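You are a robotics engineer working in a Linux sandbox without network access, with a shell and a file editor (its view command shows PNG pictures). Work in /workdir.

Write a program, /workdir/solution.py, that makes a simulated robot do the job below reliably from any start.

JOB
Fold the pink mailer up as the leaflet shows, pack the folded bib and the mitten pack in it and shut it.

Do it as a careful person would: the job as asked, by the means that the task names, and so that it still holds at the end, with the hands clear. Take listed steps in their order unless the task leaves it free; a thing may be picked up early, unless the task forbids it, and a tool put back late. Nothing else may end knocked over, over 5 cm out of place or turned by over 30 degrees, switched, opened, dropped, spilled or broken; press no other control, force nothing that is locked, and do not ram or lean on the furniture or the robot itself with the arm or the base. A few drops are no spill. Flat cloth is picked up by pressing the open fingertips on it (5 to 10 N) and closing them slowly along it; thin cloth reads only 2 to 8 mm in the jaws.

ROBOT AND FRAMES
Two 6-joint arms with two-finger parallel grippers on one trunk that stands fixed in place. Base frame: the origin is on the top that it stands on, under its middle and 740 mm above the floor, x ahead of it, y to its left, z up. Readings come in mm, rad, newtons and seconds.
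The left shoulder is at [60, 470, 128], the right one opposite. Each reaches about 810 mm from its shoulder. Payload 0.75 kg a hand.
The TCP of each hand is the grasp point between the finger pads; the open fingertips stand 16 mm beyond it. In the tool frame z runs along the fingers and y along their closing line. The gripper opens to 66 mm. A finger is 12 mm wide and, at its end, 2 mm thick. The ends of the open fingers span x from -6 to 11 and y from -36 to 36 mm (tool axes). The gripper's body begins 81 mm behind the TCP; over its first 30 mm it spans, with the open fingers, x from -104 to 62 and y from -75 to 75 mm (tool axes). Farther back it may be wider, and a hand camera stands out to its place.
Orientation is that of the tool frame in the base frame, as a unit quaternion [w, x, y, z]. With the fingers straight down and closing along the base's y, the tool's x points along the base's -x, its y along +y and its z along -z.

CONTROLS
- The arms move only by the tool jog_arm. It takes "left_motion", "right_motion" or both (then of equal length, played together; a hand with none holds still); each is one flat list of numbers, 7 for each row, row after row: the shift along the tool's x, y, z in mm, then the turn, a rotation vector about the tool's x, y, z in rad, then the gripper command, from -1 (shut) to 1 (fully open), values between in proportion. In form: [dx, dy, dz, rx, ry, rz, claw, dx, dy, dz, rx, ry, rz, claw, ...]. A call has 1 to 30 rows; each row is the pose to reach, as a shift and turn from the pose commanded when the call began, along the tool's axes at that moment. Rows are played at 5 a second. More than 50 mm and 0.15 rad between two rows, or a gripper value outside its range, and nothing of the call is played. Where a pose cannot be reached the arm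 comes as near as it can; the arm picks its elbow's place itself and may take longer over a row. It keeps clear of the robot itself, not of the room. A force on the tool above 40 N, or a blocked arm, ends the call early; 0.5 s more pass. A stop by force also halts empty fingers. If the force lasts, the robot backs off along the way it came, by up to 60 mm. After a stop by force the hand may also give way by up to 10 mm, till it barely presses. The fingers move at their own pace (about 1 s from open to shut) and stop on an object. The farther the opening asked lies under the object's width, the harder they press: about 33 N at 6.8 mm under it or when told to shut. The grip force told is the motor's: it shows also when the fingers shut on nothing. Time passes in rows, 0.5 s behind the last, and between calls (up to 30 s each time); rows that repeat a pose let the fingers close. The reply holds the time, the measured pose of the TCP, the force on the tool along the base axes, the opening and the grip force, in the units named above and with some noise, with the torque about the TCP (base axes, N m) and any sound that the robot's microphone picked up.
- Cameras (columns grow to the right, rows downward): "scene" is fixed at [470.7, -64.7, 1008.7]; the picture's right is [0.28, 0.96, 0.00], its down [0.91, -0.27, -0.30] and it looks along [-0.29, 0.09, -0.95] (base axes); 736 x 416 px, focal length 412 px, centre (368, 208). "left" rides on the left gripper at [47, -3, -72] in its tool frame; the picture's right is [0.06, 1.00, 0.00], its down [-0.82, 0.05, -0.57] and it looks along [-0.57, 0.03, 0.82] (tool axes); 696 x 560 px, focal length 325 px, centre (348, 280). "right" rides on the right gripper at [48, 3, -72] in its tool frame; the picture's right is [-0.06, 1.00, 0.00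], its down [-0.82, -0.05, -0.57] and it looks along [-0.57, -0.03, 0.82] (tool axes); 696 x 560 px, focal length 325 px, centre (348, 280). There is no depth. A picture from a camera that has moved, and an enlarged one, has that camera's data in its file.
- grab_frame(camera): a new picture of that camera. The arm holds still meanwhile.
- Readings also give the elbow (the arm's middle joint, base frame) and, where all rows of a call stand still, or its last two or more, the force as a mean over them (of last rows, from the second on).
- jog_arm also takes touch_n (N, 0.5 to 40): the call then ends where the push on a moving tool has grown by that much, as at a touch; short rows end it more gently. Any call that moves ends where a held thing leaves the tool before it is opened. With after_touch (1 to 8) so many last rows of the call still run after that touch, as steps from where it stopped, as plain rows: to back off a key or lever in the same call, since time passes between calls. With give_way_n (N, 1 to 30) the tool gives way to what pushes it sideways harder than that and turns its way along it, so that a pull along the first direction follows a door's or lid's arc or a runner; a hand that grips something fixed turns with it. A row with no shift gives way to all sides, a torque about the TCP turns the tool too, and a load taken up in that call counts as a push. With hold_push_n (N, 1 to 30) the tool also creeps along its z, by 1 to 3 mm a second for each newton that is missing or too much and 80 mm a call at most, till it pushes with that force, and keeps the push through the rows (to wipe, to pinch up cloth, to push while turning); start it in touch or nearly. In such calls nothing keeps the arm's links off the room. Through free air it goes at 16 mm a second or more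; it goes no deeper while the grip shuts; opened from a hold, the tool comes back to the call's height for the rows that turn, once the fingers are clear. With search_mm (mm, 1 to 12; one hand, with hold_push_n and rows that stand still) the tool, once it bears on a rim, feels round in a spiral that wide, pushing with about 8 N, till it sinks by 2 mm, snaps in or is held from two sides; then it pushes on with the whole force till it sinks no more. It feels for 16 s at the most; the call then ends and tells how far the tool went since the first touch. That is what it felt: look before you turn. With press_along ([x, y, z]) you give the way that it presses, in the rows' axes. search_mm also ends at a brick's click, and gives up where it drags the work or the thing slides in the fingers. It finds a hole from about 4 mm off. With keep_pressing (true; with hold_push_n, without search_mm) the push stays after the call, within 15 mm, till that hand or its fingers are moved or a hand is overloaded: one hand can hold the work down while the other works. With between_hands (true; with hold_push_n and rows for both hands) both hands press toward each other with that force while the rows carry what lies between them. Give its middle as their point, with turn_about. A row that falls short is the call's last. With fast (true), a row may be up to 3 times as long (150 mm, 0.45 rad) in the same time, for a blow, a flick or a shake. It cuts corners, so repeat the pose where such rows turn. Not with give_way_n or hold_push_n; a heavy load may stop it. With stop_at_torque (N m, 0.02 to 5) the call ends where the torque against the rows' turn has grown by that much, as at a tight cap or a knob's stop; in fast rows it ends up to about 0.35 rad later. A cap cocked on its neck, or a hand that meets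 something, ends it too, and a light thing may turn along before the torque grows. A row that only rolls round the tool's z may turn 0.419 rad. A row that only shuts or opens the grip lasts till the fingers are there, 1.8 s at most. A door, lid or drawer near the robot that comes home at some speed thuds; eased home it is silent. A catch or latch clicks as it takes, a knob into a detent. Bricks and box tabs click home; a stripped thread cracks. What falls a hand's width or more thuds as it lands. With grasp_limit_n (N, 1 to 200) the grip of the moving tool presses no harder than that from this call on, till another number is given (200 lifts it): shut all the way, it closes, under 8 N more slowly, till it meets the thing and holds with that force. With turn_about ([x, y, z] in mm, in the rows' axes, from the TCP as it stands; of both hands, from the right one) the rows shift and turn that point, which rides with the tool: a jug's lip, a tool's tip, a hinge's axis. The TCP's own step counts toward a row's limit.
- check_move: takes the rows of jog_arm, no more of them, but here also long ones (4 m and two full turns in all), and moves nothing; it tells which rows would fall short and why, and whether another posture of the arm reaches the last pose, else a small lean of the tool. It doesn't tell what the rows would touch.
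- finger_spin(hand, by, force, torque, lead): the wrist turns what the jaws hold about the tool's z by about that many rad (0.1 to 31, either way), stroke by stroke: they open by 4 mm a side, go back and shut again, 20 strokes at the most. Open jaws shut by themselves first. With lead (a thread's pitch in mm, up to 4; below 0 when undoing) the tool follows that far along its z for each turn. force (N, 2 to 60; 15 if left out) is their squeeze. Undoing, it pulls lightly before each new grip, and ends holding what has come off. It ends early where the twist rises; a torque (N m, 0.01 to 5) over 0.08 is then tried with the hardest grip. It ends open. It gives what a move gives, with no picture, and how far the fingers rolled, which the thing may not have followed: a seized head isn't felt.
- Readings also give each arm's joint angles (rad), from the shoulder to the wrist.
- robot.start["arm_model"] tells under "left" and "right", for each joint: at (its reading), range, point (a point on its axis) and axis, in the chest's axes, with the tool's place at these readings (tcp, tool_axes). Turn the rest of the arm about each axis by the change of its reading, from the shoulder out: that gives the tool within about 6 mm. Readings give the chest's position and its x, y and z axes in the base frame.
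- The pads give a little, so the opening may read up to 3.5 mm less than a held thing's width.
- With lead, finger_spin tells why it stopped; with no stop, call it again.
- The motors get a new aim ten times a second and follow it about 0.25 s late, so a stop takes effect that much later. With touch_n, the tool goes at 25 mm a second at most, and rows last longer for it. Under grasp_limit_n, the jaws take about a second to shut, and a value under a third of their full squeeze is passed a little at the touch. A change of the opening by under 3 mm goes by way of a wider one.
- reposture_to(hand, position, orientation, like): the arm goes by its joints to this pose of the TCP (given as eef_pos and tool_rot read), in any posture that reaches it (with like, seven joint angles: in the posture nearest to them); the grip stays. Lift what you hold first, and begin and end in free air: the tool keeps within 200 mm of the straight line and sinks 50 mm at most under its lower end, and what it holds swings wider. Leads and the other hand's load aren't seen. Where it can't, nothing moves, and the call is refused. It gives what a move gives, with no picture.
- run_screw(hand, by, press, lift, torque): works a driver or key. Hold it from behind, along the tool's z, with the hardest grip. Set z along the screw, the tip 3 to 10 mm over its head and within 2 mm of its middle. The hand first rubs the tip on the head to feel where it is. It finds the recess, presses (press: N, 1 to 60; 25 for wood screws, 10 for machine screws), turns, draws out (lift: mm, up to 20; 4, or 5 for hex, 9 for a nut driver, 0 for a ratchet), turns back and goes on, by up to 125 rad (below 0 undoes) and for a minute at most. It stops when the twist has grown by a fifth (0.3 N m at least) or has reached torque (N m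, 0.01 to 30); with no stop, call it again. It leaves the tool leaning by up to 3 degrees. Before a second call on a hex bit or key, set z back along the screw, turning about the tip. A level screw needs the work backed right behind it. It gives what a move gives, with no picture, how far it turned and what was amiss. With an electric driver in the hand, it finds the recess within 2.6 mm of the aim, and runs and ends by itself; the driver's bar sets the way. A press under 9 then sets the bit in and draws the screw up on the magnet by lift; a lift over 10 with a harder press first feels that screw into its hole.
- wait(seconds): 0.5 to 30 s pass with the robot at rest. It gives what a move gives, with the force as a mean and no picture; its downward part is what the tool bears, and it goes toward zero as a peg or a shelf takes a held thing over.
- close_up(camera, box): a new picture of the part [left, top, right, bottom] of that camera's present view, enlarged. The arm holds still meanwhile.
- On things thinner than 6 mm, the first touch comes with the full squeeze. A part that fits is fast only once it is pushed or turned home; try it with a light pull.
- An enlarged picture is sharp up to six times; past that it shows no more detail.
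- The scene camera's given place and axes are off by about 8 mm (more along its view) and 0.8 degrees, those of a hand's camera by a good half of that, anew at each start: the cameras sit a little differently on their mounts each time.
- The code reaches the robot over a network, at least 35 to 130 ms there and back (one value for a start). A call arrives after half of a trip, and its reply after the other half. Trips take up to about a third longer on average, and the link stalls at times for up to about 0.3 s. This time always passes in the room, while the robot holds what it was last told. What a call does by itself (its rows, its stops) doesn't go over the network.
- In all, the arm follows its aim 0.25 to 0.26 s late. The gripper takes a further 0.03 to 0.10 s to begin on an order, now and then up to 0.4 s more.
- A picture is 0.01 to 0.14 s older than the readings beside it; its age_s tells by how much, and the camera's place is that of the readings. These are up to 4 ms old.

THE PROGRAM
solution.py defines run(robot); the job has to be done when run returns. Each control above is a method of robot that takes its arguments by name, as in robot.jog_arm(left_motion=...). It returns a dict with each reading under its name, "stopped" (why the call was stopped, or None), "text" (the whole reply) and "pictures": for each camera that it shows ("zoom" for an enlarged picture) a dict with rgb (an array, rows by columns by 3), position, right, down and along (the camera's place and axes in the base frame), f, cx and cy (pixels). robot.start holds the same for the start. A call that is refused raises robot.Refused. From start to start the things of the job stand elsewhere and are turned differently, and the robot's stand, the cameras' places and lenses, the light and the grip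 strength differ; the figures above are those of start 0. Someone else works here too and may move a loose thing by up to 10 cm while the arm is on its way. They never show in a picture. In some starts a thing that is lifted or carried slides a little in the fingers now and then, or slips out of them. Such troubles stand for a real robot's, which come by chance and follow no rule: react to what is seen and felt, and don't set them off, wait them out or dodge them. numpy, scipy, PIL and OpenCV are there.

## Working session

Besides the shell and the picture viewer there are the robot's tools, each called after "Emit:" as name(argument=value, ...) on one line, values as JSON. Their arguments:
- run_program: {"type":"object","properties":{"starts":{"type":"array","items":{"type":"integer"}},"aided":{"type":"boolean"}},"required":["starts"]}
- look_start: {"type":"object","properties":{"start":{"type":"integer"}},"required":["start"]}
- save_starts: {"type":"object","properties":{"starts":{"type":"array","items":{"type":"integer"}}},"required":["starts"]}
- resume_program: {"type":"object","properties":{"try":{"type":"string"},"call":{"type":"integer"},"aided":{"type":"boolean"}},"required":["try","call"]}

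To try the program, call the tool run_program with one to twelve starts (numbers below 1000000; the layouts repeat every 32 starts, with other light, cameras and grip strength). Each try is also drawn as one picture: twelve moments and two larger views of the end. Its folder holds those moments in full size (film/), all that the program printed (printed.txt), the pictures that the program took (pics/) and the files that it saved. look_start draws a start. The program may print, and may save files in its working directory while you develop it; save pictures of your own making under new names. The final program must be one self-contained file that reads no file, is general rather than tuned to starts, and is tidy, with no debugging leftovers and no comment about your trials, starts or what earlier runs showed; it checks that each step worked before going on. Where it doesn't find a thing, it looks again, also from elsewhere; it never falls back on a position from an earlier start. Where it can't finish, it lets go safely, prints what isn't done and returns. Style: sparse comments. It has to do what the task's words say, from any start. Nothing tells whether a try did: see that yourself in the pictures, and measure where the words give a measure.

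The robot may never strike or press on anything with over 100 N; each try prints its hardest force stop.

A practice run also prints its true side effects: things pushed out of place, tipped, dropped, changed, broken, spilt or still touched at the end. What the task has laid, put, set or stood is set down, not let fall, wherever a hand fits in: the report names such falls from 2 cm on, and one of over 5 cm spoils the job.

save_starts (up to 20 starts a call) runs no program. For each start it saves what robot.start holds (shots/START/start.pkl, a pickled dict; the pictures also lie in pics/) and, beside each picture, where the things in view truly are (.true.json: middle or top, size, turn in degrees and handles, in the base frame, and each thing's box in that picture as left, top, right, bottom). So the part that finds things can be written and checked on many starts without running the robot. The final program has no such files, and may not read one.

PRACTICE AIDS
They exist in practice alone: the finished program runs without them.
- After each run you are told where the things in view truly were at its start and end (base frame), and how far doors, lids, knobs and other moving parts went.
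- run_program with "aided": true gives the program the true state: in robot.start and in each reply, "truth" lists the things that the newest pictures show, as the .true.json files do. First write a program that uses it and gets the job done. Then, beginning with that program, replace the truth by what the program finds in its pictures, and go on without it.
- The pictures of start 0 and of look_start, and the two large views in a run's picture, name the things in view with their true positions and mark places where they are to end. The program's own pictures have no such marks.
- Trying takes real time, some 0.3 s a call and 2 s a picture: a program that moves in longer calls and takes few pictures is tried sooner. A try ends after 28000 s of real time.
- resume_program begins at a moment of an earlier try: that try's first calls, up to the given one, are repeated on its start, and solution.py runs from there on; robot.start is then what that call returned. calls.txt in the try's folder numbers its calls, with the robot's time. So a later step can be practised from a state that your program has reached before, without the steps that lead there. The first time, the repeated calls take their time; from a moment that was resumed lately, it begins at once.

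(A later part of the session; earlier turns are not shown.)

```bash
cd /workdir && sed -n 1330,1800p solution.py
```

```text
    c.move(40, rim, c.step(rim, -16 * Z), hand=c.other)
    c.go(c.local(start.T), opening, way)
    c.job.angles.update(back=90, lid=35, flap=72)  # where they spring back to, should this fail
    for step in way:
        c.move(40, step)
        lag = (step.T - c.rig[c.hand].tip)[:3, 3]
        if np.linalg.norm(lag) > 18 and lag @ step.push > 0:
            raise Failed("the lid is caught")
    c.job.robot.wait(seconds=5)
    c.move(60, on_lid(93, -8), on_lid(92, -8, off=40))
    c.move(60, rim, pose(p=(0, -15, 25)) @ rim, hand=c.other)
    c.job.angles.update(back=90, lid=90, flap=90)


# ---------------------------------------------------------------- the packs

def pack_colour(picture, camera, name):
    """Per pixel, about 1 for the pack's colour and 0 for wood; and where the view is free."""
    rgb = cv2.GaussianBlur(picture["rgb"].astype("f4"), (0, 0), 0.7) + 8
    a, b = np.log(rgb[..., 0] / rgb[..., 1]), np.log(rgb[..., 2] / rgb[..., 1])
    ground = on_plane(picture, camera, np.argwhere(np.ones_like(a))[:, ::-1], 0).reshape(rgb.shape)
    wood = (abs(ground[..., 0] - 150) < 150) & (abs(ground[..., 1]) < 520) & (b < -0.12) & (a > 0.05)
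    a0, b0, light = [np.median(v[wood]) for v in (a, b, rgb.max(2))] if wood.sum() > 500 else (0.24, -0.34, 120)
    colour = (a0 + b0 - a - b) / 0.75 if name == "bib" else (b - a) / 0.7 + 0.15 * (a0 - b0) / 0.7
    return np.clip(colour / (a0 - b0), 0, 1).astype("f4"), (rgb.max(2) > 0.5 * light) | (colour > 0.5 * (a0 - b0))


def find_pack(picture, camera, name, near=(160, 0), reach=600, floor=0):
    """Pose of a pack that lies flat, or None."""
    colour, free = pack_colour(picture, camera, name)
    length, width, height = PACKS[name] / 2
    offsets = np.arange(-reach - 70, reach + 70, 3.0)
    grid = np.dstack(np.meshgrid(near[0] + offsets, near[1] + offsets, floor + 1.6 * height, indexing="ij"))
    uv = pixels(picture, apply(inv(camera), grid))
    seen = (uv > 0).all(2) & (uv < colour.shape[::-1]).all(2) & (abs(grid[..., 0] - 160) < 360)
    coloured, bare = np.minimum(1.5 * colour, 1) - 0.4, colour < 0.2
    plan = np.dstack([sample((layer * free).astype("f4"), uv) * seen for layer in (coloured, bare)])
    best = (-np.inf,)
    for yaw in range(0, 180, 6):
        u, v = abs(np.mgrid[-23:24, -23:24].transpose(1, 2, 0) * 3 @ rot(Z, yaw)[:2, :2]).transpose(2, 0, 1)
        ends, ring = (u > 17) & (u < length) & (v < width), (u < length + 12) & (v < width + 12)
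        # An end may be out of sight, but not on bare ground.
        template = np.dstack([ends / ends.sum() - (ring & ~ends) / (ring & ~ends).sum(), ends / -2 / ends.sum()]).astype("f4")
        _, value, _, (j, i) = cv2.minMaxLoc(cv2.matchTemplate(plan, template, cv2.TM_CCORR))
        best = max(best, (value, *grid[i + 23, j + 23, :2], yaw))

    def masked(x, margin=0):
        canvas = np.zeros(colour.shape, "u1")
        for end in (1, -1):
            block = [(u * end, v, floor + w) for u in (0.34 * length - margin, length + margin)
                     for v in (-width - margin, width + margin) for w in (0, 2 * height)]
            corners = pixels(picture, apply(inv(camera) @ flat(*x), block)) - 0.5
            cv2.fillConvexPoly(canvas, cv2.convexHull(np.round(corners * 8).astype("i4")), 1, shift=3)
        return (canvas > 0) & free

    if best[0] < 0.38 or not masked(best[1:], -4).any():
        return None
    level = np.median(colour[masked(best[1:], -4)])
    x, _ = climb(lambda x: (np.minimum(colour[masked(x)], level) - 0.55 * level).sum(), best[1:], np.diag((3, 3, 4)), 5)
    return pose(p=(0, 0, floor)) @ flat(*x)


def search(job, name):
    """Look for a pack on the table, moving the arms out of the way till it shows."""
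    first = HANDS[int(job.packs[name][1, 3] < 0 if name in job.packs else name == "bib")]
    job.packs.pop(name, None)
    for hand in (first, HANDS[first == "left"]):
        for x, y, roll in ((290, 400, 0), (330, 520, 180), (300, 330, 180), (220, 180, 0)):
            travel(job, hand, pose(DOWN @ rot(Z, roll * 0.85 * SIDE[hand]), (x, y * SIDE[hand], 230)), 66)
            for camera in ("scene", hand):
                pack = find_pack(*job.view(camera), name)
                if pack is not None:
                    job.packs[name] = pack
                    return
        park(job, hand)
    raise Failed(f"the {name} was not found")


def choose_grasp(rig, hand, pack, shifts):
    """Pose of the hand in the pack's axes, clear of the robot and as plain as that allows; or None."""
    outward, options = unit(np.r_[pack[:2, 3] - rig[hand].points[0][:2], 0]), []
    for shift in shifts:
        for lean in (0, 15, -15, 25, -25):
            for turn in (0, 180):
                grasp = pose(rot(Z, turn) @ rot(Y, lean) @ DOWN, (shift, 0, 6.5 + abs(lean) / 14))
                gap = min(fixture_gap(hand_points(pack @ grasp @ back(up), 66)) for up in (0, 80))
                if gap > 6:
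                    options.append((min(gap, 14) - abs(lean) / 10 - abs(shift) / 7 - (pack @ grasp)[:3, 0] @ outward, grasp))
    for _, grasp in sorted(options, key=lambda option: -option[0]):
        nearer = pose(p=-7 * outward) @ pack @ grasp
        if rig.allows(hand, nearer @ back(85), nearer @ back(40), nearer):
            return grasp


def still_there(job, hand, name, slack):
    """Look at a pack from the hand; tells whether it lies where it was taken to be."""
    pack = job.packs.pop(name)
    seen = find_pack(*job.view(hand), name, pack[:2, 3], 130, pack[2, 3])
    if seen is None:
        return False
    job.packs[name] = seen @ flat(0, 0, 180 * (seen[:, 0] @ pack[:, 0] < 0))
    return np.less(apart(job.packs[name], pack), (slack, 0.25)).all()


def draw_out(job, hand, name):
    """Slide a pack that lies too near the robot to be gripped, with the shut fingertips on its top."""
    rig, pack, top = job.rig, job.packs[name], PACKS[name] * (0.5, 0.5, 1) - (12, 11, 0)
    spots = sorted((top * (u, v, 1) for u in np.linspace(-1, 1, 5) for v in np.linspace(-1, 1, 5)), key=np.linalg.norm)
    for spot in apply(pack, spots):
        outward = unit(np.r_[spot[:2] - rig[hand].points[0][:2], 0])
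        way = pose(p=60 * unit(outward + X))
        for turn in (0, 40, -40):
            T = pose(leaning(yaw_of(frame(Z, -outward)) + turn, 25), spot)
            above, end = T @ back(66), way @ T
            if fixture_gap(hand_points(T, 0)) > 3 and rig.allows(hand, above, pose(p=-4 * outward) @ T, end):
                travel(job, hand, above, 66, [T, end])
                if still_there(job, hand, name, 5):
                    rig.grip(hand, 0)
                    rig.move(45, **{hand: [T, Step(T, -5 * Z), Step(end, -5 * Z), end, pose(p=50 * Z) @ end]})
                    job.packs[name] = way @ pack
                return
    del job.packs[name]
    raise Failed(f"the {name} is out of reach")


def fetch(job, name, shifts=(0,)):
    """Grip a pack, looking at it again on the way down; gives the hand and its pose in the pack's axes."""
    rig = job.rig
    for _ in range(9):
        if name not in job.packs:
            search(job, name)
        pack = job.packs[name]
        hand = HANDS[int(pack[1, 3] < 0)]
        park(job, HANDS[hand == "left"])
        grasp = choose_grasp(rig, hand, pack, shifts)
        if grasp is None:
            draw_out(job, hand, name)
            continue
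        travel(job, hand, pack @ grasp @ back(80), 66, [pack @ grasp])
        for up in (30, 0):
            if not still_there(job, hand, name, 14):
                break
            rig.move(70, **{hand: [job.packs[name] @ grasp @ back(up)]})
        else:
            rig.grip(hand, 0)
            del job.packs[name]
            if holds(rig[hand], name):
                return hand, grasp
            rig.grip(hand, 66)
        rig.move(90, **{hand: [pack @ grasp @ back(80)]})
    raise Failed(f"the {name} could not be gripped")


def holds(arm, name):
    return -5 < arm.opening - PACKS[name][1] < 3


def skim(arm, goal):
    """Poses of a hand just over the table, round its arm's foot."""
    foot, start, turns = np.r_[arm.points[0][:2], 0], arm.target, arm.posture(goal) - arm.aim
    first, last = (complex(*(T[:2, 3] - foot[:2])) for T in (start, goal))
    way = []
    for t in np.linspace(0, 1, 13):
        radius = max(abs(first) * (1 - t) + abs(last) * t, 178 * (0 < t < 1))
        spot = radius * np.exp(1j * (np.angle(first) + t * np.angle(last / first)))
        way.append(pose(arm.tip_at(arm.aim + t * turns)[:3, :3],
                        foot + (spot.real, spot.imag, start[2, 3] * (1 - t) + goal[2, 3] * t + 10)))
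    return way


def carry(job, name, hand, speed, way):
    if not job.rig.move(speed, **{hand: way}) or not holds(job.rig[hand], name):
        raise Failed(f"the {name} slipped or met something")


def set_aside(job, name, hand, grasp):
    """Put a held pack where the folding leaves it alone, and where it is easy to grip."""
    arm = job.rig[hand]
    spot = flat(230, 452 * arm.side, 0) @ flat(0, 0, 180 * (grasp[0, 0] > 0))
    carry(job, name, hand, 90, skim(arm, spot @ grasp))
    carry(job, name, hand, 30, [pose(p=4 * Z) @ spot @ grasp])
    job.rig.grip(hand, 66)
    job.rig.move(90, **{hand: [spot @ grasp @ back(70)]})
    job.packs[name] = spot


def in_tray(job, name, pack):
    length, width, _ = PACKS[name] / 2
    corners = apply(inv(job.base) @ pack, [(u, v, 0) for u in (length, -length) for v in (width, -width)])
    return (abs(corners[:, :2]) < (50, 75)).all()


def put_in(job, name):
    """Lay a pack into the tray, on what is there; the hand leans forward to keep off the open lid."""
    hand, grasp = fetch(job, name)
    if abs(grasp[0, 2]) > 0.3:
        set_aside(job, name, hand, grasp)
        hand, grasp = fetch(job, name)
    arm, side = job.rig[hand], SIDE[hand]
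    turn, floor = flat(0, 0, 90 * side * np.sign(grasp[0, 0])), 2.4 + sum(PACKS[other][2] for other in job.packed)
    spot = np.mean([(-10, 0), *job.packed.values()], axis=0)

    def at(x, y, z, lean=9):
        return job.base @ pose(rot(Y, lean), (x, y, z)) @ turn @ grasp

    low, now = at(*spot, floor + 6), (inv(job.base) @ arm.target)[:3, 3]
    if abs(now[1]) > 150:
        carry(job, name, hand, 110, skim(arm, at(25, 175 * side, 0, 0)))
    over = at(15, 165 * side, 78) if abs(now[1]) > 150 else pose(p=(84 - now[2]) * Z) @ arm.target
    carry(job, name, hand, 90, [over, at(8, spot[1], 78)])
    carry(job, name, hand, 60, [low])
    job.rig.grip(hand, PACKS[name][1] + 6)
    job.rig.move(60, **{hand: [low @ back(25)]})
    job.rig.move(90, **{hand: [Step(at(22, 0, 100), grip=1)]})
    check_packed(job, name, hand)


def check_packed(job, name, camera):
    floor = 2.4 + sum(PACKS[other][2] for other in job.packed)
    pack = find_pack(*job.view(camera), name, job.base[:2, 3], 50, floor)
    if pack is not None and in_tray(job, name, pack):
        job.packed[name] = (inv(job.base) @ pack)[:2, 3]


# ---------------------------------------------------------------- the job

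class Job:
    """What is known of the room: the mailer's pose and crease angles, and where the packs are."""

    def __init__(self, robot):
        self.robot, self.rig = robot, Rig(robot)
        self.base, self.angles, self.ajar = np.eye(4), defaultdict(float), True
        self.packs, self.packed, self.cleared, self.tries = {}, {}, set(), defaultdict(int)
        self.scene, self.scene_fix, self.surveyed = robot.start["pictures"]["scene"], np.eye(4), False

    def view(self, camera, box=None):
        """A new picture and the true pose of its camera."""
        picture = self.rig.picture(camera, box)
        if camera == "scene":
            return picture, self.scene_fix @ camera_pose(picture)
        arm = self.rig[camera]
        return picture, arm.correction(arm.q) @ camera_pose(picture) @ arm.mount

    def close_view(self, margin=30):
        P = apply(inv(self.scene_fix @ camera_pose(self.scene)), card_points(self))
        uv, border = pixels(self.scene, P), margin * self.scene["f"] / P[:, 2].mean()
        box = np.clip([uv.min(0) - border, uv.max(0) + border], 0, self.scene["rgb"].shape[1::-1])
        return self.view("scene", box.ravel())


def locate_blank(job):
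    for camera in ("scene", *HANDS):
        if camera in HANDS:
            travel(job, camera, pose(rot(Y, 30) @ DOWN, (210, 90 * SIDE[camera], 230)), 66)
        base, share = find_blank(*job.view(camera))
        park(job, *HANDS)
        if share > 0.4:
            return base
    raise Failed("the mailer was not found")


def survey(job):
    """Find the blank, and use it to calibrate the arms and the cameras."""
    job.rig.swing({hand: parked(job.rig[hand]) for hand in HANDS})
    job.base = locate_blank(job)
    picture, camera = job.close_view()
    before = fit_blank(picture, inv(camera) @ job.base)[0]
    job.base = calibrate(job.rig, job.base, job.tries["find the mailer"] - 1)
    after, _, share = fit_blank(job.close_view()[0], before)
    if share < 0.4 or np.greater(apart(before, after), (4, 0.02)).any():
        raise Failed("the blank was not seen well")
    job.scene_fix, job.surveyed = job.base @ inv(after) @ inv(camera_pose(picture)), True


def clear_table(job):
    for name in PACKS:
        if name not in job.packs:
            search(job, name)
    for name in PACKS:
        if name not in job.cleared:
            set_aside(job, name, *fetch(job, name, (0, 25, -25)))
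            job.cleared.add(name)


def first_corner(job):
    """The front ear that lies well back from the table's edge, and in its hand's reach."""
    yaw = yaw_of(job.base)
    for hand in HANDS[::1 if yaw + np.clip(job.base[1, 3] / 4, -10, 10) > 0 else -1]:
        c, stand = Corner(job, hand), flat(205, 0, -10 * SIDE[hand])
        first, *then = ear_way(c, stand)
        with suppress(Failed):
            job.rig[hand].posture(first, then)
            return c, stand
    raise Failed("no front ear is in reach")


def fold_front(job):
    c, stand = first_corner(job)
    if sticks_up(c):
        pinch_standing_ear(c, stand)
    else:
        c.hold(leaning(90, 15, -90), 78, -30, 26)
        pry(c)
        pinch_ear(c, stand)
        c.let_go()
        park(job, c.other)
    roll_wall(c, stand)


def fold_back(job):
    hand = HANDS[int(yaw_of(job.base) > 0)]
    front, c, stand = Corner(job, hand), Corner(job, hand, -1), flat(222, 48 * SIDE[hand], -46 * SIDE[hand])
    front.clamp(stand, CLAMP @ flat(0, 0, 180))
    if sticks_up(c):
        pinch_standing_ear(c, stand)
    else:
        seat = front.seat
        pinch_ear(c, stand, [front.step(crease_x(-280, 6) @ seat), front.step(seat), front.step(seat, CLAMP_PUSH)])
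    front.unclamp()
    park(job, c.other)
    roll_wall(c, stand)


def open_ears(job, hand):
    return [end for end, name in ENDS.items() if job.angles[f"{hand} {name} ear"] < 75]


def fold_ears(job):
    hand = next(hand for hand in HANDS[::1 if yaw_of(job.base) > 0 else -1] if open_ears(job, hand))
    c, folded = Corner(job, hand), []
    c.clamp(flat(215, 0, -6 * SIDE[hand]))
    for end in open_ears(job, hand):
        look(job, *folded)
        fold_ear(Corner(job, hand, end))
        folded.append(f"{hand} {ENDS[end]} ear")
    c.unclamp()


def side_stands(job, hand):
    outer, top, inner = (job.angles[name] for name in PARTS[hand + " side"][0])
    return outer > 78 and top + inner > 150


def fold_side(job, hand):
    c = Corner(job, hand)
    c.clamp(flat(215, 0, -6 * SIDE[hand]))
    look(job)
    if job.angles[hand + " outer"] < 25 and job.angles[hand + " top"] < 30:
        raise_side(c)
        look(job, hand + " side")
        if job.angles[hand + " outer"] < 20:
            raise Failed("the side wall stayed down")
    clicks = job.rig.clicks
    roll_side(c, 7 * (job.tries[f"lock the {hand} side"] % 2 == 0))
    for x in (14, 0, 30):
        seat_side(c, x)
        if job.rig.clicks >= clicks + 2:
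            break
    c.unclamp()
    if side_stands(job, c.other):
        park(job, hand)
        seat_side(Corner(job, c.other))


def pack_up(job, name):
    if name not in job.packs:
        check_packed(job, name, "scene")
    if name not in job.packed:
        put_in(job, name)


def lid_stand(hand):
    return flat(230, -20 * SIDE[hand], -6 * SIDE[hand])


def fold_lid_parts(job, hand):
    front, c = Corner(job, hand), Corner(job, hand, -1)
    front.clamp(lid_stand(hand), MID_CLAMP)
    look(job)
    if job.angles["flap"] < 42:
        crease_flap(c)
        look(job, "flap")
    if job.angles[hand + " wing"] < WING_IN:
        fold_wing(c)
    front.unclamp()
    park(job, c.other)
    front.go(pose(leaning(-170, 28, 180), (62, 108, 190)), 66)
    look(job, hand + " wing", hand=hand)


def shut(job):
    c = Corner(job, "right")
    attempt(job, "shut the lid", shut_lid, c)
    look(job, "lid")
    c.go(pose(leaning(-90, 28, 180), (10, 220, 70)), 66)
    look(job, "lid", hand=c.hand)
    picture, camera = job.view(c.hand)
    job.ajar = lid_gap(picture, inv(job.base) @ camera) > 1


def withdraw(job):
    """Set down what is held, let go and draw the hands back from wherever they are."""
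    rig, near = job.rig, cKDTree(things_points(job))
    for hand, arm in rig.arms.items():
        for _ in range(12):
            if arm.grip > -1 or arm.opening < 40 or arm.target[2, 3] < 9 or apart(arm.tip, arm.target)[0] > 5:
                break
            rig.move(50, **{hand: [pose(p=-min(10, arm.target[2, 3] - 7) * Z) @ arm.target]})
    for arm in sorted(rig.arms.values(), key=lambda arm: (apart(arm.tip, arm.target)[0] < 9, np.linalg.norm(arm.push))):
        hand = arm.hand
        if arm.push.any() or arm.tip[2, 3] < 40 or near.query(hand_points(arm.tip, arm.opening))[0].min() < 12:
            rig.move(60, **{hand: [arm.tip]})
            rig.grip(hand, min(66, max(arm.opening + 12, 30)), grasp_limit_n=200)
            with suppress(Failed):
                rig.move(70, **{hand: [arm.target @ back(40), pose(p=10 * Z) @ arm.target @ back(55)]})


def attempt(job, name, action, *arguments):
    try:
        action(*arguments)
    except (Failed, ValueError, job.robot.Refused) as trouble:
        print(f"{name}: {trouble}")
        withdraw(job)
    park(job, *HANDS)


def steps(job):
    """In order: what is to be done, whether it is, how it is done, the parts to look at afterwards and the tries allowed."""
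    a, ears = job.angles, [name for name in PARTS if name.endswith("ear")]
    sides = [hand + " side" for hand in HANDS]
    yield "find the mailer", job.surveyed, survey, [], 3
    yield "move the packs aside", len(job.cleared) == len(PACKS), clear_table, [], 6
    yield "raise the front wall", a["front"] > 70, fold_front, ["front"], 6
    yield "raise the back wall", a["back"] > 70, fold_back, ["back"], 5
    yield "fold in the ears", not any(open_ears(job, hand) for hand in HANDS), fold_ears, ears, 7
    for i, hand in enumerate(HANDS):
        yield f"lock the {hand} side", side_stands(job, hand), partial(fold_side, hand=hand), sides[:i + 1], 5
    for name in PACKS:
        yield f"pack the {name}", name in job.packed, partial(pack_up, name=name), [], 5
    for hand in HANDS:
        placed = hand == "left" or apart(job.base, lid_stand(hand))[0] < 35
        done = a["flap"] > 42 and a[hand + " wing"] >= WING_IN and placed or a["lid"] > 14
        yield f"crease the flap and the {hand} wing", done, partial(fold_lid_parts, hand=hand), ["flap"], 5
    yield "shut the lid", a["lid"] + a["back"] > 173 and a["flap"] > 78 and not job.ajar, shut, [], 5


def work(job):
    tries = job.tries
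    while to_do := [step for step in steps(job) if not step[1]]:
        name, _, action, parts, allowed = to_do[0]
        tries[name] += 1
        if tries[name] > allowed:
            return
        attempt(job, name, action, job)
        if job.surveyed and action is not shut:
            look(job, *parts)


def run(robot):
    job = Job(robot)
    try:
        work(job)
    except (Failed, ValueError, job.robot.Refused) as trouble:
        print(trouble)
        with suppress(Failed, job.robot.Refused):
            withdraw(job)
    undone = [name for name, done, *_ in steps(job) if not done]
    print("Not done: " + ", ".join(undone) if undone else "The mailer is packed and shut.")
```

Emit:
run_program(starts=[508,509,510,511,512,513,514,515,516,517,518,519])

```text
start 508: the program ran to its end; ended at 1050 s after 435 calls; force stops 0; side effects: none; picture: runs/078_start508/film.png
truly, at the start (base frame, mm): pink mailer middle [176.0, -36.0, 2.0], turned 98.0 degrees; folded bib middle [200.0, -341.0, 9.0], turned 82.0 degrees; pink mailer inside top [172.0, -37.0, 3.0], turned 98.0 degrees; mitten pack middle [125.0, 315.0, 9.0], turned 84.0 degrees; pink mailer right front ear middle [243.0, 83.0, 2.0], turned to -0.0 degrees (shut 90.0, open 0.0); pink mailer front wall middle [260.0, -24.0, 2.0], turned to 0.0 degrees (shut 90.0, open 0.0); pink mailer right outer wall middle [158.0, 82.0, 2.0], turned to -0.0 degrees (shut 90.0, open 0.0); pink mailer right wall top middle [153.0, 117.0, 2.0], turned to 0.0 degrees (shut 90.0, open 0.0); pink mailer right inner wall middle [148.0, 151.0, 2.0], turned to 0.0 degrees (shut 90.0, open 0.0); pink mailer left inner wall middle [203.0, -223.0, 2.0], turned to 0.0 degrees (shut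 90.0, open 0.0); pink mailer left front ear middle [275.0, -132.0, 2.0], turned to -0.0 degrees (shut 90.0, open 0.0); pink mailer right back ear middle [77.0, 59.0, 2.0], turned to 0.0 degrees (shut 90.0, open 0.0); pink mailer left wall top middle [198.0, -190.0, 2.0], turned to 0.0 degrees (shut 90.0, open 0.0); pink mailer left outer wall middle [193.0, -155.0, 2.0], turned to -0.0 degrees (shut 90.0, open 0.0); pink mailer back wall middle [91.0, -49.0, 2.0], turned to -0.0 degrees (shut 90.0, open 0.0); pink mailer right lid wing middle [-7.0, 38.0, 2.0], turned to 0.0 degrees (shut 90.0, open 0.0)
truly, at the end (base frame, mm): pink mailer middle [233.0, 22.0, 2.0], turned 96.0 degrees; folded bib middle [222.0, 17.0, 12.0], turned 95.0 degrees; pink mailer inside top [229.0, 21.0, 3.0], turned 96.0 degrees; mitten pack middle [221.0, 21.0, 29.0], turned 96.0 degrees; pink mailer right wall top middle [224.0, 106.0, 65.0], turned to 84.3 degrees (shut 90.0, open 0.0); pink mailer right front ear middle [255.0, 109.0, 32.0], turned to 89.5 degrees (shut 90.0, open 0.0); pink mailer right outer wall middle [224.0, 110.0, 33.0], turned to 89.6 degrees (shut 90.0, open 0.0); pink mailer right inner wall middle [225.0, 103.0, 34.0], turned to 95.0 degrees (shut 90.0, open 0.0); pink mailer right lid wing middle [224.0, 97.0, 39.0], turned to 93.8 degrees (shut 90.0, open 0.0); pink mailer left wall top middle [241.0, -63.0, 65.0], turned to 83.6 degrees (shut 90.0, open 0.0); pink mailer left outer wall middle [241.0, -67.0, 33.0], turned to 89.6 degrees (shut 90.0, open 0.0); pink mailer left inner wall middle [241.0, -59.0, 34.0], turned to 95.7 degrees (shut 90.0, open 0.0); pink mailer left back ear middle [212.0, -66.0, 31.0], turned to 89.5 degrees (shut 90.0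, open 0.0); pink mailer left lid wing middle [239.0, -54.0, 39.0], turned to 92.9 degrees (shut 90.0, open 0.0); pink mailer lid middle [232.0, 22.0, 62.0], turned to 91.3 degrees (shut 90.0, open 0.0); pink mailer front wall middle [287.0, 27.0, 33.0], turned to 89.1 degrees (shut 90.0, open 0.0)
truly, parts that move: pink mailer right front ear turns from 90 (shut) to 0 (open) degrees: -0 at the start, -17.3 to 162 on the way, 89.5 at the end; pink mailer front wall turns from 90 (shut) to 0 (open) degrees: 0 at the start, 0 to 144.5 on the way, 89.1 at the end; pink mailer right outer wall turns from 90 (shut) to 0 (open) degrees: -0 at the start, -0 to 90.5 on the way, 89.6 at the end; pink mailer right wall top turns from 90 (shut) to 0 (open) degrees: 0 at the start, -0.2 to 84.9 on the way, 84.3 at the end; pink mailer right inner wall turns from 90 (shut) to 0 (open) degrees: 0 at the start, -0.2 to 110.1 on the way, 95 at the end; pink mailer left inner wall turns from 90 (shut) to 0 (open) degrees: 0 at the start, 0 to 109.8 on the way, 95.7 at the end; pink mailer left front ear turns from 90 (shut) to 0 (open) degrees: -0 at the start, -25.1 to 165.1 on the way, 89.5 at the end; pink mailer right back ear turns from 90 (shut) to 0 (open) degrees: 0 at the start, -27.8 to 159 on the way, 89.5 at the end
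The mailer is packed and shut.

start 509: the program ran to its end; ended at 1031 s after 439 calls; force stops 0; side effects: none; picture: runs/078_start509/film.png
truly, at the start (base frame, mm): pink mailer middle [184.0, -55.0, 2.0], turned 105.0 degrees; folded bib middle [132.0, -317.0, 9.0], turned 119.0 degrees; pink mailer inside top [180.0, -56.0, 3.0], turned 105.0 degrees; mitten pack middle [219.0, 293.0, 9.0], turned 156.0 degrees; pink mailer right front ear middle [237.0, 71.0, 2.0], turned to -0.0 degrees (shut 90.0, open 0.0); pink mailer front wall middle [266.0, -34.0, 2.0], turned to 0.0 degrees (shut 90.0, open 0.0); pink mailer left inner wall middle [231.0, -238.0, 2.0], turned to 0.0 degrees (shut 90.0, open 0.0); pink mailer left wall top middle [223.0, -205.0, 2.0], turned to 0.0 degrees (shut 90.0, open 0.0); pink mailer left front ear middle [292.0, -139.0, 2.0], turned to -0.0 degrees (shut 90.0, open 0.0); pink mailer right outer wall middle [153.0, 61.0, 2.0], turned to -0.0 degrees (shut 90.0, open 0.0); pink mailer left outer wall middle [214.0, -171.0, 2.0], turned to -0.0 degrees (shut 90.0, open 0.0); pink mailer right wall top middle [144.0, 95.0, 2.0], turned to 0.0 degrees (shut 90.0, open 0.0); pink mailer right inner wall middle [136.0, 128.0, 2.0], turned to 0.0 degrees (shut 90.0, open 0.0); pink mailer left back ear middle [130.0, -182.0, 2.0], turned to 0.0 degrees (shut 90.0, open 0.0); pink mailer right back ear middle [75.0, 29.0, 2.0], turned to 0.0 degrees (shut 90.0, open 0.0); pink mailer back wall middle [101.0, -77.0, 2.0], turned to -0.0 degrees (shut 90.0, open 0.0)
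truly, at the end (base frame, mm): pink mailer middle [229.0, 20.0, 2.0], turned 96.0 degrees; folded bib middle [220.0, 16.0, 12.0], turned 95.0 degrees; pink mailer inside top [225.0, 20.0, 3.0], turned 96.0 degrees; mitten pack middle [220.0, 20.0, 29.0], turned 96.0 degrees; pink mailer right wall top middle [220.0, 105.0, 65.0], turned to 84.7 degrees (shut 90.0, open 0.0); pink mailer right front ear middle [250.0, 108.0, 32.0], turned to 89.5 degrees (shut 90.0, open 0.0); pink mailer right outer wall middle [219.0, 108.0, 33.0], turned to 89.6 degrees (shut 90.0, open 0.0); pink mailer right inner wall middle [220.0, 101.0, 34.0], turned to 94.6 degrees (shut 90.0, open 0.0); pink mailer right lid wing middle [220.0, 96.0, 39.0], turned to 92.1 degrees (shut 90.0, open 0.0); pink mailer left wall top middle [238.0, -64.0, 65.0], turned to 83.3 degrees (shut 90.0, open 0.0); pink mailer left outer wall middle [239.0, -68.0, 33.0], turned to 89.6 degrees (shut 90.0, open 0.0); pink mailer left front ear middle [269.0, -61.0, 32.0], turned to 89.5 degrees (shut 90.0, open 0.0); pink mailer left inner wall middle [238.0, -61.0, 34.0], turned to 96.0 degrees (shut 90.0, open 0.0); pink mailer left back ear middle [209.0, -67.0, 31.0], turned to 89.5 degrees (shut 90.0, open 0.0); pink mailer left lid wing middle [236.0, -55.0, 39.0], turned to 93.1 degrees (shut 90.0, open 0.0); pink mailer lid middle [229.0, 20.0, 62.0], turned to 91.3 degrees (shut 90.0, open 0.0)
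truly, parts that move: pink mailer right front ear turns from 90 (shut) to 0 (open) degrees: -0 at the start, -30.1 to 160.5 on the way, 89.5 at the end; pink mailer front wall turns from 90 (shut) to 0 (open) degrees: 0 at the start, 0 to 147.2 on the way, 89.1 at the end; pink mailer left inner wall turns from 90 (shut) to 0 (open) degrees: 0 at the start, -0.3 to 106 on the way, 96 at the end; pink mailer left wall top turns from 90 (shut) to 0 (open) degrees: 0 at the start, -0.2 to 83.6 on the way, 83.3 at the end; pink mailer left front ear turns from 90 (shut) to 0 (open) degrees: -0 at the start, -24.5 to 159.4 on the way, 89.5 at the end; pink mailer right outer wall turns from 90 (shut) to 0 (open) degrees: -0 at the start, -0 to 90.4 on the way, 89.6 at the end; pink mailer left outer wall turns from 90 (shut) to 0 (open) degrees: -0 at the start, -0 to 90.4 on the way, 89.6 at the end; pink mailer right wall top turns from 90 (shut) to 0 (open) degrees: 0 at the start, 0 to 85.3 on the way, 84.7 at the end
The mailer is packed and shut.

start 510: the program ran to its end; ended at 1053 s after 429 calls; force stops 0; side effects: none; picture: runs/078_start510/film.png
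truly, at the start (base frame, mm): pink mailer middle [172.0, 21.0, 2.0], turned 57.0 degrees; folded bib middle [154.0, -293.0, 9.0], turned 139.0 degrees; pink mailer inside top [168.0, 23.0, 3.0], turned 57.0 degrees; mitten pack middle [184.0, 326.0, 9.0], turned -132.0 degrees; pink mailer right inner wall middle [274.0, 180.0, 2.0], turned to 0.0 degrees (shut 90.0, open 0.0); pink mailer right wall top middle [255.0, 151.0, 2.0], turned to 0.0 degrees (shut 90.0, open 0.0); pink mailer front wall middle [243.0, -25.0, 2.0], turned to 0.0 degrees (shut 90.0, open 0.0); pink mailer right outer wall middle [236.0, 122.0, 2.0], turned to -0.0 degrees (shut 90.0, open 0.0); pink mailer right front ear middle [301.0, 67.0, 2.0], turned to -0.0 degrees (shut 90.0, open 0.0); pink mailer left front ear middle [184.0, -116.0, 2.0], turned to -0.0 degrees (shut 90.0, open 0.0); pink mailer right back ear middle [159.0, 158.0, 2.0], turned to 0.0 degrees (shut 90.0, open 0.0); pink mailer left outer wall middle [107.0, -80.0, 2.0], turned to -0.0 degrees (shut 90.0, open 0.0); pink mailer right lid wing middle [83.0, 197.0, 2.0], turned to 0.0 degrees (shut 90.0, open 0.0); pink mailer left wall top middle [88.0, -110.0, 2.0], turned to 0.0 degrees (shut 90.0, open 0.0); pink mailer back wall middle [99.0, 67.0, 2.0], turned to -0.0 degrees (shut 90.0, open 0.0); pink mailer left inner wall middle [70.0, -139.0, 2.0], turned to 0.0 degrees (shut 90.0, open 0.0)
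truly, at the end (base frame, mm): pink mailer middle [237.0, 16.0, 2.0], turned 96.0 degrees; folded bib middle [229.0, 12.0, 12.0], turned 95.0 degrees; pink mailer inside top [233.0, 15.0, 3.0], turned 96.0 degrees; mitten pack middle [227.0, 14.0, 29.0], turned -84.0 degrees; pink mailer right wall top middle [228.0, 101.0, 65.0], turned to 85.0 degrees (shut 90.0, open 0.0); pink mailer right front ear middle [258.0, 104.0, 32.0], turned to 89.5 degrees (shut 90.0, open 0.0); pink mailer right outer wall middle [228.0, 104.0, 33.0], turned to 89.6 degrees (shut 90.0, open 0.0); pink mailer right inner wall middle [228.0, 97.0, 34.0], turned to 94.3 degrees (shut 90.0, open 0.0); pink mailer right lid wing middle [228.0, 91.0, 39.0], turned to 92.6 degrees (shut 90.0, open 0.0); pink mailer left wall top middle [246.0, -69.0, 65.0], turned to 83.5 degrees (shut 90.0, open 0.0); pink mailer left outer wall middle [247.0, -72.0, 33.0], turned to 89.6 degrees (shut 90.0, open 0.0); pink mailer left front ear middle [277.0, -65.0, 32.0], turned to 89.5 degrees (shut 90.0, open 0.0); pink mailer left inner wall middle [246.0, -65.0, 34.0], turned to 95.8 degrees (shut 90.0, open 0.0); pink mailer left back ear middle [217.0, -72.0, 31.0], turned to 89.5 degrees (shut 90.0, open 0.0); pink mailer left lid wing middle [244.0, -59.0, 39.0], turned to 94.4 degrees (shut 90.0, open 0.0); pink mailer lid middle [237.0, 16.0, 62.0], turned to 91.3 degrees (shut 90.0, open 0.0)
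truly, parts that move: pink mailer right inner wall turns from 90 (shut) to 0 (open) degrees: 0 at the start, 0 to 109.7 on the way, 94.3 at the end; pink mailer right wall top turns from 90 (shut) to 0 (open) degrees: 0 at the start, 0 to 85.6 on the way, 85 at the end; pink mailer front wall turns from 90 (shut) to 0 (open) degrees: 0 at the start, 0 to 147 on the way, 89.1 at the end; pink mailer right outer wall turns from 90 (shut) to 0 (open) degrees: -0 at the start, -0.1 to 90.4 on the way, 89.6 at the end; pink mailer right front ear turns from 90 (shut) to 0 (open) degrees: -0 at the start, -24 to 159.7 on the way, 89.5 at the end; pink mailer left front ear turns from 90 (shut) to 0 (open) degrees: -0 at the start, -29.9 to 160.6 on the way, 89.5 at the end; pink mailer right back ear turns from 90 (shut) to 0 (open) degrees: 0 at the start, -32.6 to 160.7 on the way, 89.5 at the end; pink mailer left outer wall turns from 90 (shut) to 0 (open) degrees: -0 at the start, -0 to 90.5 on the way, 89.6 at the end
The mailer is packed and shut.

start 511: the program ran to its end; ended at 1051 s after 431 calls; force stops 0; side effects: none; picture: runs/078_start511/film.png
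truly, at the start (base frame, mm): pink mailer middle [169.0, 53.0, 2.0], turned 58.0 degrees; folded bib middle [47.0, -254.0, 9.0], turned 64.0 degrees; pink mailer inside top [166.0, 55.0, 3.0], turned 58.0 degrees; mitten pack middle [195.0, 367.0, 9.0], turned -39.0 degrees; pink mailer front wall middle [241.0, 8.0, 2.0], turned to 0.0 degrees (shut 90.0, open 0.0); pink mailer right front ear middle [298.0, 100.0, 2.0], turned to -0.0 degrees (shut 90.0, open 0.0); pink mailer left front ear middle [182.0, -84.0, 2.0], turned to -0.0 degrees (shut 90.0, open 0.0); pink mailer right inner wall middle [270.0, 213.0, 2.0], turned to 0.0 degrees (shut 90.0, open 0.0); pink mailer right outer wall middle [233.0, 155.0, 2.0], turned to -0.0 degrees (shut 90.0, open 0.0); pink mailer right wall top middle [252.0, 184.0, 2.0], turned to 0.0 degrees (shut 90.0, open 0.0); pink mailer left outer wall middle [105.0, -48.0, 2.0], turned to -0.0 degrees (shut 90.0, open 0.0); pink mailer left wall top middle [86.0, -78.0, 2.0], turned to 0.0 degrees (shut 90.0, open 0.0); pink mailer right back ear middle [156.0, 190.0, 2.0], turned to 0.0 degrees (shut 90.0, open 0.0); pink mailer back wall middle [97.0, 99.0, 2.0], turned to -0.0 degrees (shut 90.0, open 0.0); pink mailer left inner wall middle [68.0, -107.0, 2.0], turned to 0.0 degrees (shut 90.0, open 0.0); pink mailer left back ear middle [40.0, 6.0, 2.0], turned to 0.0 degrees (shut 90.0, open 0.0)
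truly, at the end (base frame, mm): pink mailer middle [229.0, 24.0, 2.0], turned 96.0 degrees; folded bib middle [220.0, 18.0, 12.0], turned 96.0 degrees; pink mailer inside top [225.0, 24.0, 3.0], turned 96.0 degrees; mitten pack middle [221.0, 23.0, 29.0], turned -83.0 degrees; pink mailer right wall top middle [220.0, 109.0, 65.0], turned to 84.7 degrees (shut 90.0, open 0.0); pink mailer right front ear middle [250.0, 112.0, 32.0], turned to 89.5 degrees (shut 90.0, open 0.0); pink mailer right outer wall middle [220.0, 112.0, 33.0], turned to 89.6 degrees (shut 90.0, open 0.0); pink mailer right inner wall middle [220.0, 105.0, 34.0], turned to 94.6 degrees (shut 90.0, open 0.0); pink mailer right lid wing middle [220.0, 99.0, 39.0], turned to 93.7 degrees (shut 90.0, open 0.0); pink mailer left wall top middle [238.0, -61.0, 65.0], turned to 83.5 degrees (shut 90.0, open 0.0); pink mailer left outer wall middle [239.0, -64.0, 33.0], turned to 89.6 degrees (shut 90.0, open 0.0); pink mailer left inner wall middle [238.0, -57.0, 34.0], turned to 95.9 degrees (shut 90.0, open 0.0); pink mailer left back ear middle [209.0, -64.0, 31.0], turned to 89.5 degrees (shut 90.0, open 0.0); pink mailer left lid wing middle [236.0, -51.0, 39.0], turned to 94.0 degrees (shut 90.0, open 0.0); pink mailer lid middle [229.0, 24.0, 62.0], turned to 91.3 degrees (shut 90.0, open 0.0); pink mailer front wall middle [283.0, 30.0, 33.0], turned to 89.1 degrees (shut 90.0, open 0.0)
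truly, parts that move: pink mailer front wall turns from 90 (shut) to 0 (open) degrees: 0 at the start, 0 to 145.5 on the way, 89.1 at the end; pink mailer right front ear turns from 90 (shut) to 0 (open) degrees: -0 at the start, -19.9 to 157.4 on the way, 89.5 at the end; pink mailer left front ear turns from 90 (shut) to 0 (open) degrees: -0 at the start, -27 to 159.1 on the way, 89.5 at the end; pink mailer right inner wall turns from 90 (shut) to 0 (open) degrees: 0 at the start, -0.1 to 108.6 on the way, 94.6 at the end; pink mailer right outer wall turns from 90 (shut) to 0 (open) degrees: -0 at the start, -0 to 90.5 on the way, 89.6 at the end; pink mailer right wall top turns from 90 (shut) to 0 (open) degrees: 0 at the start, 0 to 85.1 on the way, 84.7 at the end; pink mailer left outer wall turns from 90 (shut) to 0 (open) degrees: -0 at the start, -0 to 90.5 on the way, 89.6 at the end; pink mailer left wall top turns from 90 (shut) to 0 (open) degrees: 0 at the start, 0 to 83.8 on the way, 83.5 at the end
The mailer is packed and shut.

start 512: the program ran to its end; ended at 1059 s after 439 calls; force stops 0; side effects: none; picture: runs/078_start512/film.png
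truly, at the start (base frame, mm): pink mailer middle [220.0, 46.0, 2.0], turned 124.0 degrees; folded bib middle [203.0, -349.0, 9.0], turned 58.0 degrees; pink mailer inside top [216.0, 43.0, 3.0], turned 124.0 degrees; mitten pack middle [119.0, 347.0, 9.0], turned -138.0 degrees; pink mailer left outer wall middle [286.0, -54.0, 2.0], turned to -0.0 degrees (shut 90.0, open 0.0); pink mailer left wall top middle [306.0, -83.0, 2.0], turned to 0.0 degrees (shut 90.0, open 0.0); pink mailer left inner wall middle [325.0, -111.0, 2.0], turned to 0.0 degrees (shut 90.0, open 0.0); pink mailer front wall middle [290.0, 93.0, 2.0], turned to 0.0 degrees (shut 90.0, open 0.0); pink mailer left back ear middle [210.0, -91.0, 2.0], turned to 0.0 degrees (shut 90.0, open 0.0); pink mailer right front ear middle [229.0, 183.0, 2.0], turned to -0.0 degrees (shut 90.0, open 0.0); pink mailer left front ear middle [350.0, 2.0, 2.0], turned to -0.0 degrees (shut 90.0, open 0.0); pink mailer back wall middle [148.0, -2.0, 2.0], turned to -0.0 degrees (shut 90.0, open 0.0); pink mailer left lid wing middle [135.0, -132.0, 2.0], turned to 0.0 degrees (shut 90.0, open 0.0); pink mailer right outer wall middle [153.0, 145.0, 2.0], turned to -0.0 degrees (shut 90.0, open 0.0); pink mailer lid middle [79.0, -49.0, 2.0], turned to -0.0 degrees (shut 90.0, open 0.0); pink mailer right wall top middle [133.0, 174.0, 2.0], turned to 0.0 degrees (shut 90.0, open 0.0)
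truly, at the end (base frame, mm): pink mailer middle [242.0, 22.0, 2.0], turned 96.0 degrees; folded bib middle [233.0, 19.0, 12.0], turned 95.0 degrees; pink mailer inside top [238.0, 22.0, 3.0], turned 96.0 degrees; mitten pack middle [232.0, 22.0, 29.0], turned -83.0 degrees; pink mailer right wall top middle [232.0, 107.0, 65.0], turned to 86.9 degrees (shut 90.0, open 0.0); pink mailer right front ear middle [263.0, 110.0, 32.0], turned to 89.6 degrees (shut 90.0, open 0.0); pink mailer right outer wall middle [232.0, 110.0, 33.0], turned to 89.6 degrees (shut 90.0, open 0.0); pink mailer right inner wall middle [233.0, 103.0, 34.0], turned to 92.5 degrees (shut 90.0, open 0.0); pink mailer right lid wing middle [232.0, 97.0, 39.0], turned to 94.2 degrees (shut 90.0, open 0.0); pink mailer left wall top middle [251.0, -63.0, 65.0], turned to 82.7 degrees (shut 90.0, open 0.0); pink mailer left outer wall middle [251.0, -66.0, 33.0], turned to 89.6 degrees (shut 90.0, open 0.0); pink mailer left front ear middle [281.0, -59.0, 32.0], turned to 89.5 degrees (shut 90.0, open 0.0); pink mailer left inner wall middle [250.0, -59.0, 34.0], turned to 96.6 degrees (shut 90.0, open 0.0); pink mailer left back ear middle [221.0, -66.0, 31.0], turned to 89.5 degrees (shut 90.0, open 0.0); pink mailer left lid wing middle [249.0, -53.0, 39.0], turned to 93.8 degrees (shut 90.0, open 0.0); pink mailer lid middle [241.0, 22.0, 62.0], turned to 91.3 degrees (shut 90.0, open 0.0)
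truly, parts that move: pink mailer left outer wall turns from 90 (shut) to 0 (open) degrees: -0 at the start, -0 to 90.5 on the way, 89.6 at the end; pink mailer left wall top turns from 90 (shut) to 0 (open) degrees: 0 at the start, 0 to 83 on the way, 82.7 at the end; pink mailer left inner wall turns from 90 (shut) to 0 (open) degrees: 0 at the start, -0.1 to 109.7 on the way, 96.6 at the end; pink mailer front wall turns from 90 (shut) to 0 (open) degrees: 0 at the start, 0 to 145.4 on the way, 89.1 at the end; pink mailer left back ear turns from 90 (shut) to 0 (open) degrees: 0 at the start, -27.8 to 160.4 on the way, 89.5 at the end; pink mailer right front ear turns from 90 (shut) to 0 (open) degrees: -0 at the start, -26.9 to 159.6 on the way, 89.6 at the end; pink mailer left front ear turns from 90 (shut) to 0 (open) degrees: -0 at the start, -19.5 to 159.9 on the way, 89.5 at the end; pink mailer back wall turns from 90 (shut) to 0 (open) degrees: -0 at the start, -1.5 to 148 on the way, 91.2 at the end
The mailer is packed and shut.

start 513: the program ran to its end; ended at 1035 s after 428 calls; force stops 0; side effects: none; picture: runs/078_start513/film.png
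truly, at the start (base frame, mm): pink mailer middle [287.0, -10.0, 2.0], turned 80.0 degrees; folded bib middle [71.0, -292.0, 9.0], turned -64.0 degrees; pink mailer inside top [283.0, -9.0, 3.0], turned 80.0 degrees; mitten pack middle [228.0, 258.0, 9.0], turned 164.0 degrees; pink mailer right outer wall middle [308.0, 108.0, 2.0], turned to -0.0 degrees (shut 90.0, open 0.0); pink mailer right wall top middle [314.0, 143.0, 2.0], turned to 0.0 degrees (shut 90.0, open 0.0); pink mailer right front ear middle [389.0, 82.0, 2.0], turned to -0.0 degrees (shut 90.0, open 0.0); pink mailer right inner wall middle [320.0, 176.0, 2.0], turned to 0.0 degrees (shut 90.0, open 0.0); pink mailer right back ear middle [223.0, 112.0, 2.0], turned to 0.0 degrees (shut 90.0, open 0.0); pink mailer front wall middle [371.0, -25.0, 2.0], turned to 0.0 degrees (shut 90.0, open 0.0); pink mailer back wall middle [203.0, 5.0, 2.0], turned to -0.0 degrees (shut 90.0, open 0.0); pink mailer left wall top middle [260.0, -162.0, 2.0], turned to 0.0 degrees (shut 90.0, open 0.0); pink mailer left front ear middle [350.0, -132.0, 2.0], turned to -0.0 degrees (shut 90.0, open 0.0); pink mailer left outer wall middle [266.0, -128.0, 2.0], turned to -0.0 degrees (shut 90.0, open 0.0); pink mailer left inner wall middle [253.0, -196.0, 2.0], turned to 0.0 degrees (shut 90.0, open 0.0); pink mailer right lid wing middle [138.0, 119.0, 2.0], turned to 0.0 degrees (shut 90.0, open 0.0)
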